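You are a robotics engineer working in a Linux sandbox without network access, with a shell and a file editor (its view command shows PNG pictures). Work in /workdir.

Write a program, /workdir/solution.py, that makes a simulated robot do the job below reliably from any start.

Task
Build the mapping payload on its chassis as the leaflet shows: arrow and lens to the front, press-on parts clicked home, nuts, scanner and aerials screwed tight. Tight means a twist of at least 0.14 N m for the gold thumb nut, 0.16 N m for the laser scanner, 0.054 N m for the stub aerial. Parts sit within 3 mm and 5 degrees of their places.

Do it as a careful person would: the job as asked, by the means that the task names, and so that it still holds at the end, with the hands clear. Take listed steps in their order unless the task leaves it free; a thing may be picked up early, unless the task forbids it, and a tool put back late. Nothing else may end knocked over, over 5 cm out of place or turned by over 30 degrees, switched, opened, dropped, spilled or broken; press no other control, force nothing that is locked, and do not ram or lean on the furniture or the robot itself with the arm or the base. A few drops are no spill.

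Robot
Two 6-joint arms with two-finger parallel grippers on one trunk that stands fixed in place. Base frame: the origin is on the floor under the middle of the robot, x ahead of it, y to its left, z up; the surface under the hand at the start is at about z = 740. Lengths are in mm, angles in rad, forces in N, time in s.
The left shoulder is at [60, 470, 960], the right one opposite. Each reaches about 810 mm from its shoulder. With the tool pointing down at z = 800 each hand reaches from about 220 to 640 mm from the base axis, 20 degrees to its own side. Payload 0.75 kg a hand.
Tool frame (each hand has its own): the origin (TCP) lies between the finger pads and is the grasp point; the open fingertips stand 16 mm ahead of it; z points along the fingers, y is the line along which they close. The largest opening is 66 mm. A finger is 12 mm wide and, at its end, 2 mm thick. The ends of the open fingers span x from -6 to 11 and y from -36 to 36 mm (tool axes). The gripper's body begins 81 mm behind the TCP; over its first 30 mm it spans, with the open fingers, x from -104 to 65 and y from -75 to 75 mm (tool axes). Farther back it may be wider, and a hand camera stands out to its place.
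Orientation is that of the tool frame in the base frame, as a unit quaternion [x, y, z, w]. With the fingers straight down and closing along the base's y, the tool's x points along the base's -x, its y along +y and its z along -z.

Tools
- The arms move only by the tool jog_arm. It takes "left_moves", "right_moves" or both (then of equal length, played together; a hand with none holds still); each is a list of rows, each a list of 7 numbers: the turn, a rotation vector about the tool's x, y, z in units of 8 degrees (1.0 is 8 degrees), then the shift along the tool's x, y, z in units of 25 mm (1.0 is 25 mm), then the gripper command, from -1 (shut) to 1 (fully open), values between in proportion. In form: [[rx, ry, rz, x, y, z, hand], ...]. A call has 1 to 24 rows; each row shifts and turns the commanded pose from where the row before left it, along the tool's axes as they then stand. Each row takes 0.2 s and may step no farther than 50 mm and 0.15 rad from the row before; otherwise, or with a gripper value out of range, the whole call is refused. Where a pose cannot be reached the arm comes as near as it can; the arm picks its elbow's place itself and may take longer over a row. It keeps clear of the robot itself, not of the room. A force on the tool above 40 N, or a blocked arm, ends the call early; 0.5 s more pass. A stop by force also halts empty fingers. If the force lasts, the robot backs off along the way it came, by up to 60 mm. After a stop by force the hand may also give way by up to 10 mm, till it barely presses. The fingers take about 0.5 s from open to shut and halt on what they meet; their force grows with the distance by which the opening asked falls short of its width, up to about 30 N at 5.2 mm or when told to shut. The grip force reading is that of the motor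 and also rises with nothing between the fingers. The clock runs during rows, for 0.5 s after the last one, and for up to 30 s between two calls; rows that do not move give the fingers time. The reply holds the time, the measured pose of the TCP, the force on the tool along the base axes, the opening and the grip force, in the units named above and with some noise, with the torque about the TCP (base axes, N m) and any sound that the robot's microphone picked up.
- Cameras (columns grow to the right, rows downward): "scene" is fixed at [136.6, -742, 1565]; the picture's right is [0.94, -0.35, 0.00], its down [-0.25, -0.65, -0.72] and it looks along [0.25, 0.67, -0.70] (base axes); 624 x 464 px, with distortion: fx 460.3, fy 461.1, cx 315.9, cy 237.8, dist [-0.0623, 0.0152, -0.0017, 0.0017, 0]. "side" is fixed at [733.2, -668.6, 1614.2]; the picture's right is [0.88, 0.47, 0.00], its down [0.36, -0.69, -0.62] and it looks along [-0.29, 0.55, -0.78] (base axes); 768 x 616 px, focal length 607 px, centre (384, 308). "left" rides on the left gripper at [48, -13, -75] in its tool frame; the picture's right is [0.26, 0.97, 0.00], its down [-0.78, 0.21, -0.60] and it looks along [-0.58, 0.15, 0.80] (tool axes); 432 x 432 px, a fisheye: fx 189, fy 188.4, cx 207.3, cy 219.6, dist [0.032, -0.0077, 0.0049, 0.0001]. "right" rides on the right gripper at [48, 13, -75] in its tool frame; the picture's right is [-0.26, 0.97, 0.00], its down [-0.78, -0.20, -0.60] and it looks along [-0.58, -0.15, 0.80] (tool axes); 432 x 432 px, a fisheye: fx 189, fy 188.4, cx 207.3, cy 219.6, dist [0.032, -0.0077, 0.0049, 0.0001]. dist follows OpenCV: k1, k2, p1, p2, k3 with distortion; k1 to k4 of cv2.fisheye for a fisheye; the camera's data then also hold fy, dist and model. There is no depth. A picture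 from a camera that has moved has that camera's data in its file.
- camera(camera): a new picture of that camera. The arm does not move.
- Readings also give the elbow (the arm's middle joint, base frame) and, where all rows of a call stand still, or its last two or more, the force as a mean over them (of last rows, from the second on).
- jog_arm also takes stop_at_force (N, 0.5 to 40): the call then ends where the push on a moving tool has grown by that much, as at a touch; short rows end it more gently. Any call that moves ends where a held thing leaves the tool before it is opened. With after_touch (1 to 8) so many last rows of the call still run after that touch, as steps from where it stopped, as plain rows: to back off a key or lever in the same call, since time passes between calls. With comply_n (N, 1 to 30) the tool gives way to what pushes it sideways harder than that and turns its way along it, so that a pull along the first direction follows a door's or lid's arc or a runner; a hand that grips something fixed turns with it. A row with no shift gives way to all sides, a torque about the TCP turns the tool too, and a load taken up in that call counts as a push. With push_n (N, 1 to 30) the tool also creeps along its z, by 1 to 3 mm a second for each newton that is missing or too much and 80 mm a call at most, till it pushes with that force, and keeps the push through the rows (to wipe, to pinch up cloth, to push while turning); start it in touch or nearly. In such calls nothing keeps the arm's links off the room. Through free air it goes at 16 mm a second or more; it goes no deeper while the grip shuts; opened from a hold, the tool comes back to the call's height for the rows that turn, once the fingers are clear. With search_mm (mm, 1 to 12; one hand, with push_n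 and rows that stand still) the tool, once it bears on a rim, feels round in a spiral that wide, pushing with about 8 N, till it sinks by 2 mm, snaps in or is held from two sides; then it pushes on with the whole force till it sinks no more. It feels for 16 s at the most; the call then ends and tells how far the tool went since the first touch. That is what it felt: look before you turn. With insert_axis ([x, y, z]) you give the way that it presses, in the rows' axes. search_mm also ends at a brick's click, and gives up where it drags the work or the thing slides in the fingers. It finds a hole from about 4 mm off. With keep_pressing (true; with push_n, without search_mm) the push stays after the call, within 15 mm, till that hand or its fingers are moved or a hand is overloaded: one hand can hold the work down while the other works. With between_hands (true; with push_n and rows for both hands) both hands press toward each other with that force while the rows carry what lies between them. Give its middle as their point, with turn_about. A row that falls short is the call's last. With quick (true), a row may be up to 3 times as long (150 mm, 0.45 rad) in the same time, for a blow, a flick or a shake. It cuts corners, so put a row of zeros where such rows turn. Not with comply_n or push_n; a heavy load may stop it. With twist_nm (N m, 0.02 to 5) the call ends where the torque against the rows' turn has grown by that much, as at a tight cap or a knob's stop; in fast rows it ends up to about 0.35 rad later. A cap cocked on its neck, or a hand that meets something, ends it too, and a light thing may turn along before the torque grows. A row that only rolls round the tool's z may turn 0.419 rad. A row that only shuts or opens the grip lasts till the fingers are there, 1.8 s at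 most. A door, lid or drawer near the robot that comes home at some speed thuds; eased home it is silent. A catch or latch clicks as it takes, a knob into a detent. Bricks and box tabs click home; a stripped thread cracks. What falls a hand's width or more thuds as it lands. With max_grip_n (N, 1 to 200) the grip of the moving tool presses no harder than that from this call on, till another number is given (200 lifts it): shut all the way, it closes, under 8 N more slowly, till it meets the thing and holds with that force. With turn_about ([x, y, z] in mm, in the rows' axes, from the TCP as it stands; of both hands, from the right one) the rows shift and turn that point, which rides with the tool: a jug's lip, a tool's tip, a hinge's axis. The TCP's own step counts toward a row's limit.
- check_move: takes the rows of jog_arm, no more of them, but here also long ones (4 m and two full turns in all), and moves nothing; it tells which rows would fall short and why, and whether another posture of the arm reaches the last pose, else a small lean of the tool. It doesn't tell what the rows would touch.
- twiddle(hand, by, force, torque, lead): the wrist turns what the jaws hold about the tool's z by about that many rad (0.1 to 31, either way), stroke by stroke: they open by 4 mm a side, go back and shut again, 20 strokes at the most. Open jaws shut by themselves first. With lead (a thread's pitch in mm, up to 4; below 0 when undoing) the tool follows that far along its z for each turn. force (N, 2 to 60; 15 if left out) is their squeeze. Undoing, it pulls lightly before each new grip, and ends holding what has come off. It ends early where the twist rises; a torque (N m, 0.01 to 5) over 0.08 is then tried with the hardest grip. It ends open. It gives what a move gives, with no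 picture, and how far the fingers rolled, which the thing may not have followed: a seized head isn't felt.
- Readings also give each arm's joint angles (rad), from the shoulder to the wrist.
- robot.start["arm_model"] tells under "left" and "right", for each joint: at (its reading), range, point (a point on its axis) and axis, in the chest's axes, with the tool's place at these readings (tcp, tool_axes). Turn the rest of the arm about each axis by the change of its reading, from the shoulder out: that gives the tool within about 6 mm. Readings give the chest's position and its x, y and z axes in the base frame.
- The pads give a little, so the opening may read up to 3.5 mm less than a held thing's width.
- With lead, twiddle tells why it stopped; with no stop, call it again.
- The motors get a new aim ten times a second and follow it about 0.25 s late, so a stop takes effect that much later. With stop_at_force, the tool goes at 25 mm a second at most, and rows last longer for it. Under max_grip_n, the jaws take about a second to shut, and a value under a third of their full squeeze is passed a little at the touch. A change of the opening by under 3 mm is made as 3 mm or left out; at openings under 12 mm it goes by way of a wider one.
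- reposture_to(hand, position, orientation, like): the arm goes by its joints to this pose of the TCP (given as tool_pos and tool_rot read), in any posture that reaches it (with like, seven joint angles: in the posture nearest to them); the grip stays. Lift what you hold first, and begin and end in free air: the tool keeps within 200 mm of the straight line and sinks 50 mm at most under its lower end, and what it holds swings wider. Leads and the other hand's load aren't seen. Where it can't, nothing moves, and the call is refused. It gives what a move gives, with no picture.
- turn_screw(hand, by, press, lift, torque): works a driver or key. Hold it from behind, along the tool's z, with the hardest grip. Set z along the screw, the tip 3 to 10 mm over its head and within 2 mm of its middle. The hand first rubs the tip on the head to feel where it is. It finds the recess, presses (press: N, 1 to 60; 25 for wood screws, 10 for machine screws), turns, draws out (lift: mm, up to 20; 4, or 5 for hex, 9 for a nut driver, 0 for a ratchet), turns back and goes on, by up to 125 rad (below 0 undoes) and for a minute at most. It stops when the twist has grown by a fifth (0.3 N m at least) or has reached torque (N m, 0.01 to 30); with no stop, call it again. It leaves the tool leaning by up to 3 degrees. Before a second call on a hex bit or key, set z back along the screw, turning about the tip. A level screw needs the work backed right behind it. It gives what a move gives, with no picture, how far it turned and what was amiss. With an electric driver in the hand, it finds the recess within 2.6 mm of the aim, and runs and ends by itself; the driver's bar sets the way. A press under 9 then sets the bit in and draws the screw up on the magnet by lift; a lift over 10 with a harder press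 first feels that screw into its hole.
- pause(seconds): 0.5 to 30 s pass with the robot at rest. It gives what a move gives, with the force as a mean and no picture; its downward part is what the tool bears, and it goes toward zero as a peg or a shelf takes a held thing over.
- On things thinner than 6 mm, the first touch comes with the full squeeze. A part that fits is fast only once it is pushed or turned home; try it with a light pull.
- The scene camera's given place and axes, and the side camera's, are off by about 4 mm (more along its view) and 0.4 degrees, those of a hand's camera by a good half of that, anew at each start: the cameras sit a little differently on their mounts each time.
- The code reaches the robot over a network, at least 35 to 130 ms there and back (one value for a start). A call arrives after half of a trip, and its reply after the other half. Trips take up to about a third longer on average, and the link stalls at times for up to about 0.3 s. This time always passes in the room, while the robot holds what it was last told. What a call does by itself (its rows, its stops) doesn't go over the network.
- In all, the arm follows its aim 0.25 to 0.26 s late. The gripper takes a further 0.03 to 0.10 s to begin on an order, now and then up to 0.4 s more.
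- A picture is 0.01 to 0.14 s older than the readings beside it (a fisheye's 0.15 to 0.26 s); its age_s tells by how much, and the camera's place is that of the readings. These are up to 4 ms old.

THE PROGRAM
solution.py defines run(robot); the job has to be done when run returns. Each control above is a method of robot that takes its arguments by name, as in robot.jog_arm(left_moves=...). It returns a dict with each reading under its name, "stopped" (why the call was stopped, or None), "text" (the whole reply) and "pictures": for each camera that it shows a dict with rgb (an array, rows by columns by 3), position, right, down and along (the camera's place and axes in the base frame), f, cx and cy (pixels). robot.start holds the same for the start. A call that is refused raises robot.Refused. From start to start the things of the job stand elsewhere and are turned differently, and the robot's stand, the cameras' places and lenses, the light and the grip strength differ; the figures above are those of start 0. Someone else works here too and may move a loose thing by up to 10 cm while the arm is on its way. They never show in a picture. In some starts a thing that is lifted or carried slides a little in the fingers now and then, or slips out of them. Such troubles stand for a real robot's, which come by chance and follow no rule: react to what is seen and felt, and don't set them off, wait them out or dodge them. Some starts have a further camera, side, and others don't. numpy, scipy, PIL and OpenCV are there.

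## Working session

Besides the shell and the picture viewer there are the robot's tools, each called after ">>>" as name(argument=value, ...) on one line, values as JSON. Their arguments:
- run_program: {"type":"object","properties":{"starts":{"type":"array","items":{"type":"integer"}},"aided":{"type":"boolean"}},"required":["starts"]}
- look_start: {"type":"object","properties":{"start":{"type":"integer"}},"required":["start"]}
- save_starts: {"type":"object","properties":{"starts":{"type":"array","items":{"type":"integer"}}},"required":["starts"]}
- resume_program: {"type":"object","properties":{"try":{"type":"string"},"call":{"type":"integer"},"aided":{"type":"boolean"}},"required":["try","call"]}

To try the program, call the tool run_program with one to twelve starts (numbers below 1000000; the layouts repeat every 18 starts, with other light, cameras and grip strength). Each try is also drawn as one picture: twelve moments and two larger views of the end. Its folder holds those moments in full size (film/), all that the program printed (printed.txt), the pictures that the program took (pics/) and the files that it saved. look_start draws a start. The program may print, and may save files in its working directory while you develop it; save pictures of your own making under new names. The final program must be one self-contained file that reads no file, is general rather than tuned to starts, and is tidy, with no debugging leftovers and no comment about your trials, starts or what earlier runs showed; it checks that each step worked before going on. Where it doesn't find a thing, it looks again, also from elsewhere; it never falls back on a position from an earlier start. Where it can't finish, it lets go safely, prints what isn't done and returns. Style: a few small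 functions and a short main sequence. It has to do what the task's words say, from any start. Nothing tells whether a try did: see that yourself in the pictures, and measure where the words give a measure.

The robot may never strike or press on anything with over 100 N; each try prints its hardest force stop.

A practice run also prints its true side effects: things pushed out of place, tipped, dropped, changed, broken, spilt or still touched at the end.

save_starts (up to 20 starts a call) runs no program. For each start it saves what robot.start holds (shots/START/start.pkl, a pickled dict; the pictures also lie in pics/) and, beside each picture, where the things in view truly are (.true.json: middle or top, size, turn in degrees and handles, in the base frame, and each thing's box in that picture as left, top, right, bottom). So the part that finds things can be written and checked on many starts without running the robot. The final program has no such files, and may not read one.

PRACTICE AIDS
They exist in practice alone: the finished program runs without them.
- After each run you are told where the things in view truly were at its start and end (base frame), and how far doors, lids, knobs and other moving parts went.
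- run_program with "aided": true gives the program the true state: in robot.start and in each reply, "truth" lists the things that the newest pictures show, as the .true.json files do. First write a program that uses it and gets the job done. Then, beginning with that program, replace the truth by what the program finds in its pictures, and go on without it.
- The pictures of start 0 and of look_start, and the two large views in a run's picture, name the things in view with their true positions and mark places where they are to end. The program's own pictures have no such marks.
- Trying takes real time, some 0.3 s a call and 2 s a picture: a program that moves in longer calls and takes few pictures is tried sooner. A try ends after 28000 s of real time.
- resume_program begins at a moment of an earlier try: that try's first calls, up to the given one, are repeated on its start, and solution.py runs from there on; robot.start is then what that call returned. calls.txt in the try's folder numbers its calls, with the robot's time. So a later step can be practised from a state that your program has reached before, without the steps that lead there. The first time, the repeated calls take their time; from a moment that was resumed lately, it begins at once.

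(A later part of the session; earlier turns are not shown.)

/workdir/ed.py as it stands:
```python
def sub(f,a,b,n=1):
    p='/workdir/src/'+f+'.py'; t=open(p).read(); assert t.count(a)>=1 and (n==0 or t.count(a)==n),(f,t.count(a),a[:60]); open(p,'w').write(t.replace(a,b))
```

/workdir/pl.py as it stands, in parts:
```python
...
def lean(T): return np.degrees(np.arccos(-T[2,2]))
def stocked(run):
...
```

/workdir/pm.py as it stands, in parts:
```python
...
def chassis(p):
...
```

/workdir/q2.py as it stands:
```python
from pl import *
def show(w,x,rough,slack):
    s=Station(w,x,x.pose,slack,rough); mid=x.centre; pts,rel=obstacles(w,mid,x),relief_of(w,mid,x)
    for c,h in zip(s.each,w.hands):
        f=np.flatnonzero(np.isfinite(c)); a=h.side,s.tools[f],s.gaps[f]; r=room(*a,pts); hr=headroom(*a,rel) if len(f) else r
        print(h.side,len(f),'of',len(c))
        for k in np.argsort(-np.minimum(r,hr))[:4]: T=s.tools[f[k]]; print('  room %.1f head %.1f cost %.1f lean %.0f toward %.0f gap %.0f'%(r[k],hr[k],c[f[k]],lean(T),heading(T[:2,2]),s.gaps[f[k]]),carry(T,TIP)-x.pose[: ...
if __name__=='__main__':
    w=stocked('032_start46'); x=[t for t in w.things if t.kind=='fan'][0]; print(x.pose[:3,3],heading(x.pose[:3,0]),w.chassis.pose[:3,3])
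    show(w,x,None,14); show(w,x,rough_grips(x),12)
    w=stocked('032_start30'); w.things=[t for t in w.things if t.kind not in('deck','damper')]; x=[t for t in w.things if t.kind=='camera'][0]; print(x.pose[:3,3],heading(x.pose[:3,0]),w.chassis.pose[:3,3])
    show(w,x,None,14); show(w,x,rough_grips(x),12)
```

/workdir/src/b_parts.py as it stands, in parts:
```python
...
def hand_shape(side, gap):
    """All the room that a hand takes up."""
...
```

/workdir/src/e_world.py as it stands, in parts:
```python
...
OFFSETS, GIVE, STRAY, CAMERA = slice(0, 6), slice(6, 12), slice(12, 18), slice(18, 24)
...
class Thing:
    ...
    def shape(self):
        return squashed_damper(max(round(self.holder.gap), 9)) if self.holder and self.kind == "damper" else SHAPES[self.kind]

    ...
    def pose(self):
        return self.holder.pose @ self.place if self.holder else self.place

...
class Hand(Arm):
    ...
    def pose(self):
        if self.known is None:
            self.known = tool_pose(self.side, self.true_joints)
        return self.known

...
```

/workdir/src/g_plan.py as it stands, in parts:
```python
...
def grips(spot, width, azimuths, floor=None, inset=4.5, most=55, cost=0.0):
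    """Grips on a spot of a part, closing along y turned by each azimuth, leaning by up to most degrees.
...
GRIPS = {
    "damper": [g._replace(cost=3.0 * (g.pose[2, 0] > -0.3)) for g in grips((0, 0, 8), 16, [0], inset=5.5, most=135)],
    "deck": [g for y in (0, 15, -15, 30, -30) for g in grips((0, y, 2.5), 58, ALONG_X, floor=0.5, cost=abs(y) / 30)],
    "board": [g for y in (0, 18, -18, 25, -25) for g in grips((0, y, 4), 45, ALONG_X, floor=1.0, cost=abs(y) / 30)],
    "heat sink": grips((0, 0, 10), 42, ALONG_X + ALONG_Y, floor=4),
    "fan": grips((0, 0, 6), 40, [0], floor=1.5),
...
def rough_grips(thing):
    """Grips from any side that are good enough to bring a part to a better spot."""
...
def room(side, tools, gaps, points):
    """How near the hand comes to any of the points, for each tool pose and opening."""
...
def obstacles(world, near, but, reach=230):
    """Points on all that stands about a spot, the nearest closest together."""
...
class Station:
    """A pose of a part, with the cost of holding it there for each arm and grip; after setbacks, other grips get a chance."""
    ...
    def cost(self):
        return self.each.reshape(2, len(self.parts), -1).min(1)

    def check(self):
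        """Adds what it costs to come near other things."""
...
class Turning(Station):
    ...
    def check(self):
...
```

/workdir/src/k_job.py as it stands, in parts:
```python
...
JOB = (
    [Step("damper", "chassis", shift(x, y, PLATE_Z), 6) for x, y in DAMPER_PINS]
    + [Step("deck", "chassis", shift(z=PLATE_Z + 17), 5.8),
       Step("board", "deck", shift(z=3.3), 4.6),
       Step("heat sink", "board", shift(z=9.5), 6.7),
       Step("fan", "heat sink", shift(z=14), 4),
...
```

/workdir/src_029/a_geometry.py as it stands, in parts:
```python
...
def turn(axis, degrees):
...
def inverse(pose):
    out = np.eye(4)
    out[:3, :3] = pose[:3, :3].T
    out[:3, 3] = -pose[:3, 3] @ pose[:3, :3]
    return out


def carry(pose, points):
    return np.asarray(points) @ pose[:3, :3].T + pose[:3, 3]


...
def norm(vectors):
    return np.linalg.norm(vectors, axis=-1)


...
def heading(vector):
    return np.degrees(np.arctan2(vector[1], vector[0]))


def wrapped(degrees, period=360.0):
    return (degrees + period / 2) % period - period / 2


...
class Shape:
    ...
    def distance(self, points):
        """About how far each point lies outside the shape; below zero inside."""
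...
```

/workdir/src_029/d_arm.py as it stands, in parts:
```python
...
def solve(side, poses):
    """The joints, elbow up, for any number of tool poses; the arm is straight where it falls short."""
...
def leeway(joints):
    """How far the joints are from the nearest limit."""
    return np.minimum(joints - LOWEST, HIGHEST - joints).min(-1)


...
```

```bash
cd /workdir; cat > q3.py <<'EOF'
from q2 import *
w=stocked('032_start46'); x=[t for t in w.things if t.kind=='fan'][0]
w.things=[t for t in w.things if t.kind not in('deck','damper')]
pts=obstacles(w,x.centre,x); h=w.hands[0]; res=[]
for az in range(-80,1,5):
  for ln in range(30,66,5):
    for off in(-12,-6,0,6,12):
      for fl in(2,4,5.5):
        P=carry(turn('z',-az)@x.pose,x.shape.points); lo,hi=P.min(0),P.max(0); spot=np.r_[(lo+hi)[:2]/2,740+fl+3]+[off,0,0]
        g=[g for g in grips(carry(turn('z',az),spot),hi[1]-lo[1],[az],740+fl,most=65) if abs(lean(g.pose)-ln)<1 and abs(wrapped(heading(g.pose[:2,2])-az))<5][0]
        if leeway(solve('left',g.pose)-h.errors[OFFSETS])>0:
            gap=np.array([min(g.width+7,66)]); r=room('left',g.pose[None],gap,pts)[0]; res.append((r,az,ln,off,fl,gap[0],g.pose))
res.sort(key=lambda r:-r[0])
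for r in res[:8]:
    T=r[-1]; d=hand_shape('left',round(r[5])).distance(carry(inverse(T),pts)); k=d.argmin(); print(np.array(r[:6]),pts[k]-w.chassis.pose[:3,3],carry(inverse(T),pts[k]))
EOF
python3 q3.py
```

```text
[ -0.01 -30.    45.    12.     5.5   60.83] [68.48 71.72 26.06] [ 16.9  -44.64 -20.96]
[ -0.43 -20.    45.     6.     5.5   57.32] [57.51 65.41 37.05] [ 15.87 -49.52 -35.48]
[ -0.97 -25.    40.     0.     5.5   59.27] [68.46 74.69 26.06] [ 14.83 -39.72 -15.72]
[ -0.97 -15.    40.    -6.     5.5   54.98] [68.48 71.72 26.06] [ 14.58 -36.96 -15.51]
[ -1.19 -20.    45.     6.     4.    57.32] [68.5  68.75 26.06] [ 16.09 -42.62 -22.28]
[ -1.2  -10.    45.     0.     5.5   52.27] [57.51 65.41 37.05] [ 17.29 -41.93 -36.9 ]
[ -1.57 -35.    45.    12.     5.5   61.98] [68.46 74.69 26.06] [ 15.3  -44.13 -19.36]
[ -1.57 -25.    45.     6.     5.5   59.27] [68.48 71.72 26.06] [ 15.34 -42.4  -19.41]
```

```bash
cd /workdir; python3 - <<'EOF'
from ed import sub
sub('g_plan','''        for floor, offset in itertools.product((low[2] + 1.5, high[2] - 6), (0, 0.2, -0.2)) if high[1] - low[1] < 57 else ():
''','''        floors = {low[2] + 1.5: 0, high[2] - 7: 0.4, high[2] - 5: 1.5}
        for floor, offset in itertools.product(floors, (0, 0.2, -0.2)) if high[1] - low[1] < 57 else ():
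''')
sub('g_plan','cost=3 * abs(offset) + 0.4 * (floor > low[2] + 2))','cost=3 * abs(offset) + floors[floor])')
sub('g_plan','Station(world, thing, thing.pose, 12, rough)','Station(world, thing, thing.pose, 9, rough)',2)
EOF
cat > q3.py <<'EOF'
from q2 import *
def least(w,x): return Station(w,x,x.pose).check().cost.min(),Station(w,x,x.pose,9,rough_grips(x)).check().cost.min()
for run in '032_start18 032_start19 029_start2 032_start21 032_start22 032_start41 032_start24 032_start25 029_start8 029_start9 032_start46 029_start11 032_start30 029_start13 032_start32 032_start33 029_start16 032_start35'.split():
    w=stocked(run); c0={x:least(w,x) for x in w.things if x.kind in GRIPS and x.kind!='aerial' and Station(w,x,x.pose).check().cost.min()+x.pose[0,3]/150>4}; out=[]
    for st in JOB:
        base=next(p for p in w.things if p.kind==st.base); seat=base.pose@st.seat
        x=min([p for p in w.things if p.kind==st.kind and p not in w.built],key=lambda p:norm(p.centre-seat[:3,3]))
        if x in c0:
            c=least(w,x)
            if min(c)>3: out.append('%s%s %.1f/%.1f->%.1f/%.1f'%(x.kind[:4],np.int32((x.pose-w.chassis.pose)[:2,3]),*c0[x],*c))
        x.place=seat; w.built.append(x)
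    print('L%d'%(int(run.split('start')[1])%18),'; '.join(out))
EOF
python3 q3.py
```

```text
L0 
L1 
L2 
L3 
L4 
L5 
L6 
L7 
L8 
L9 
L10 fan[111  98] inf/14.7->inf/14.7
L11 
L12 came[130 -16] inf/2.3->inf/14.1
L13 
L14 
L15 
L16 
L17 
```

```bash
cd /workdir && ls && wc -l src/*.py && cat build.py && cat e9.py && cat harness.py
```

```text
a1.py
a2.py
a3.py
an0.py
base0.py
build.py
dev.py
dims
dims_mount_left.npy
dims_mount_right.npy
e1.py
e10.py
e2.py
e3.py
e4.py
e5.py
e6.py
e7.py
e8.py
e9.py
ed.py
fitall.py
fv.py
g1.py
g2.py
g3.py
g4.py
g5.py
g6.py
g7.py
geo.py
handm.py
harness.py
jl.py
k1.pkl
k1.py
k2.py
leaf.py
leaf2.py
lg.py
nt.sh
pics
pl.py
plall.sh
plot.py
pm.py
pv.py
q.py
q2.py
q3.py
rep.py
runs
shots
show.py
show1.py
solution.py
src
src_029
st.py
start0
sv.py
sv2.py
sv3.py
sv4.py
svall.sh
t1.py
t10.py
t11.py
t12.py
t2.py
t3.py
t4.py
t5.py
t6.py
t7.py
t8.py
t9.py
v
   203 src/a_geometry.py
   154 src/b_parts.py
   195 src/c_camera.py
   166 src/d_arm.py
   284 src/e_world.py
   260 src/f_find.py
   300 src/g_plan.py
   198 src/h_skills.py
   226 src/i_handle.py
    81 src/j_screw.py
   126 src/k_job.py
  2193 total
"""python3 build.py [exp-file]: writes solution.py from src (and the dev harness when an experiment is named)."""
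import glob,sys
parts=sorted(glob.glob('/workdir/src/[a-y]_*.py'))
text='\n\n'.join(open(f).read().strip('\n')+'\n' for f in parts)
if len(sys.argv)>1:
    text="import os\nos.environ['OMP_NUM_THREADS']=os.environ['OPENBLAS_NUM_THREADS']='1'\n"+text+'\n\n'+open('/workdir/harness.py').read()+'\n\n'+open(sys.argv[1]).read()
    for a in sys.argv[2:]: text+='\n'+a+'\n'
compile(text,'solution.py','exec'); open('/workdir/solution.py','w').write(text); print(len(text.splitlines()),'lines')
def experiment(rb):
    if rb.start['clock']>0:
        w,ex=load(rb,CK); first=ex['step']; exec(PRE)
    else:
        w=World(rb); rb.world=w; get_bearings(w); first=0
        for x in w.things: note(w,'stock',x.kind,'LOST' if x.lost else '',x.centre,truly(w,x))
    done=[]
    for i in (STEPS or range(first,len(JOB))):
        save(w,'step%d'%i,step=i)
        if not build(w,JOB[i]): print('FAILED at',i,JOB[i].kind); break
    save(w,'end',step=i+1); recover(w)
    for h in w.hands: park(w,h)
    print('setbacks',[(x.kind,x.setbacks) for x in w.things if x.setbacks],'clicks',w.clicks,'cpu %.0f'%time.process_time())
CK=None; STEPS=None; PRE=''
# ---- development harness (logging, checkpoints, truth) ----
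import pickle,time,io,traceback
np.set_printoptions(precision=2,suppress=True,linewidth=200)
NAMES={'marker ball':'marker','sensor deck':'deck','red heat sink':'heat sink','orange motion sensor':'motion sensor','blue bridge':'bridge','blue damper':'damper','computer board':'board','small fan':'fan','white camera':'camera','gold thumb nut':'nut','laser scanner':'scanner','red data drive':'drive','stub aerial':'aerial'}
def truth_pose(t):
    k=NAMES[t['name']]; sh=SHAPES[k]; R=turn('z',t['yaw']+90)
    if t['tilt']>80 and k in LYING: R=turn('z',t['yaw']+{'damper':180,'drive':270,'camera':180}[k])@LYING[k]; R[:3,3]=0
    T=shift(*t['centre'])@R@shift(*-sh.centre)
    if k not in('deck','aerial'): T[2,3]=740+(LYING[k][2,3] if t['tilt']>80 and k in LYING else 0)
    return k,T
def listed(t): return t['things'] if isinstance(t,dict) else (t or [])
class Logged:
    def __init__(s,robot,n=0):
        s.robot=robot; s.start=robot.start; s.Refused=robot.Refused; s.n=n; s.f=open('log.pkl','wb'); s.world=None; s.truth=listed(robot.start.get('truth')); s.clock=0
    def put(s,**k): pickle.dump(dict(n=s.n,**k),s.f); s.f.flush()
    def __getattr__(s,name):
        if name.startswith('_'): raise AttributeError(name)
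        def call(**k):
            r=getattr(s.robot,name)(**k); s.n+=1; s.clock=r.get('clock',s.clock)
            if r.get('truth'): s.truth=listed(r['truth'])
            if r.get('heard') or r.get('stopped'): open('notes.txt','a').write('%d %.0fs ** %s %s\n'%(s.n,s.clock,r.get('heard'),(r.get('stopped') or '')[:150]))
            s.put(what=name,args=k,reply={a:b for a,b in r.items() if a!='pictures' or name=='camera'},aims={h.side:h.aim.copy() for h in s.world.hands} if s.world else None)
            return r
        return call
_fit=World.fit
def _logfit(w,pic,thing,*a,**k):
    before=(thing or pic.hand).pose.copy(); cam0=w.camera_pose(pic.hand); w.surprise=-1; q=_fit(w,pic,thing,*a,**k)
    if isinstance(w.robot,Logged) and k.get('learn',True):
        w.robot.put(what='fit',shot=getattr(pic,'shot',None),side=pic.hand.side,kind=thing.kind if thing else 'fingers',q=q,surprise=w.surprise,before=before,cam0=cam0,after=(thing or pic.hand).pose.copy(),cam=w.camera_pose(pic.hand),
            tool=pic.hand.pose.copy(),gap=pic.hand.gap,things=[(t.kind,t.pose.copy()) for t in w.things if not t.lost],index=[t for t in w.things if not t.lost].index(thing) if thing else -1)
    return q
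World.fit=_logfit
_shoot=World.shoot
def _logshoot(w,hand):
    p=_shoot(w,hand); p.shot=w.robot.n; return p
World.shoot=_logshoot
DEG=np.array([1,1,1,57.3,57.3,57.3])
def truly(w,x):
    c=[t for t in getattr(w.robot,'truth',[]) if NAMES.get(t['name'])==x.kind]
    if not c: return ''
    t=min(c,key=lambda t:norm(np.array(t['centre'])-x.centre)); T=truth_pose(t)[1]
    return 'TRUE %s d%s yaw %.0f(%.0f) tilt %.0f(%.0f) foot %.0f'%(np.int32(t['centre']),np.int32((x.centre-t['centre']).round()),t['yaw'],wrapped(np.degrees(difference(T,x.pose)[5]),SYMMETRY.get(x.kind,360) or 360),t['tilt'],np.degrees(np.arccos(x.pose[2,2].clip(-1,1))),t['foot_top_z'][0])
def note(w,*a):
    if not isinstance(w.robot,Logged): return
    t=' '.join(('%.2f'%x if isinstance(x,float) else str(x)) for x in a); w.robot.put(what='note',text=t)
    with open('notes.txt','a') as f: f.write('%d %.0fs %s\n'%(w.robot.n,w.robot.clock,t))
class _P(pickle.Pickler):
    def persistent_id(s,o):
        if isinstance(o,Logged): return ('robot',)
        if isinstance(o,Shape):
            for k,v in SHAPES.items():
                if v is o: return ('shape',k)
        if isinstance(o,type) and o.__name__ in('World','Hand','Thing','Shape','Solid','Grip','Hold','Leg'): return ('class',o.__name__)
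def save(w,name,**extra):
    with open('ck_%s.pkl'%name,'wb') as f: _P(f).dump((w.robot.n,w,extra))
    note(w,'CHECKPOINT',name,'call',w.robot.n)
def load(rb,path):
    class U(pickle.Unpickler):
        def persistent_load(s,p): return rb if p[0]=='robot' else SHAPES[p[1]] if p[0]=='shape' else globals()[p[1]]
    n,w,extra=U(open(path,'rb')).load()
    if isinstance(rb,Logged): rb.n=n; rb.world=w
    return w,extra
def run(robot):
    rb=Logged(robot)
    try: experiment(rb)
    except Exception: print(traceback.format_exc()[-700:])
```

```bash
cd /workdir && python3 build.py e9.py
```

```text
2291 lines
```

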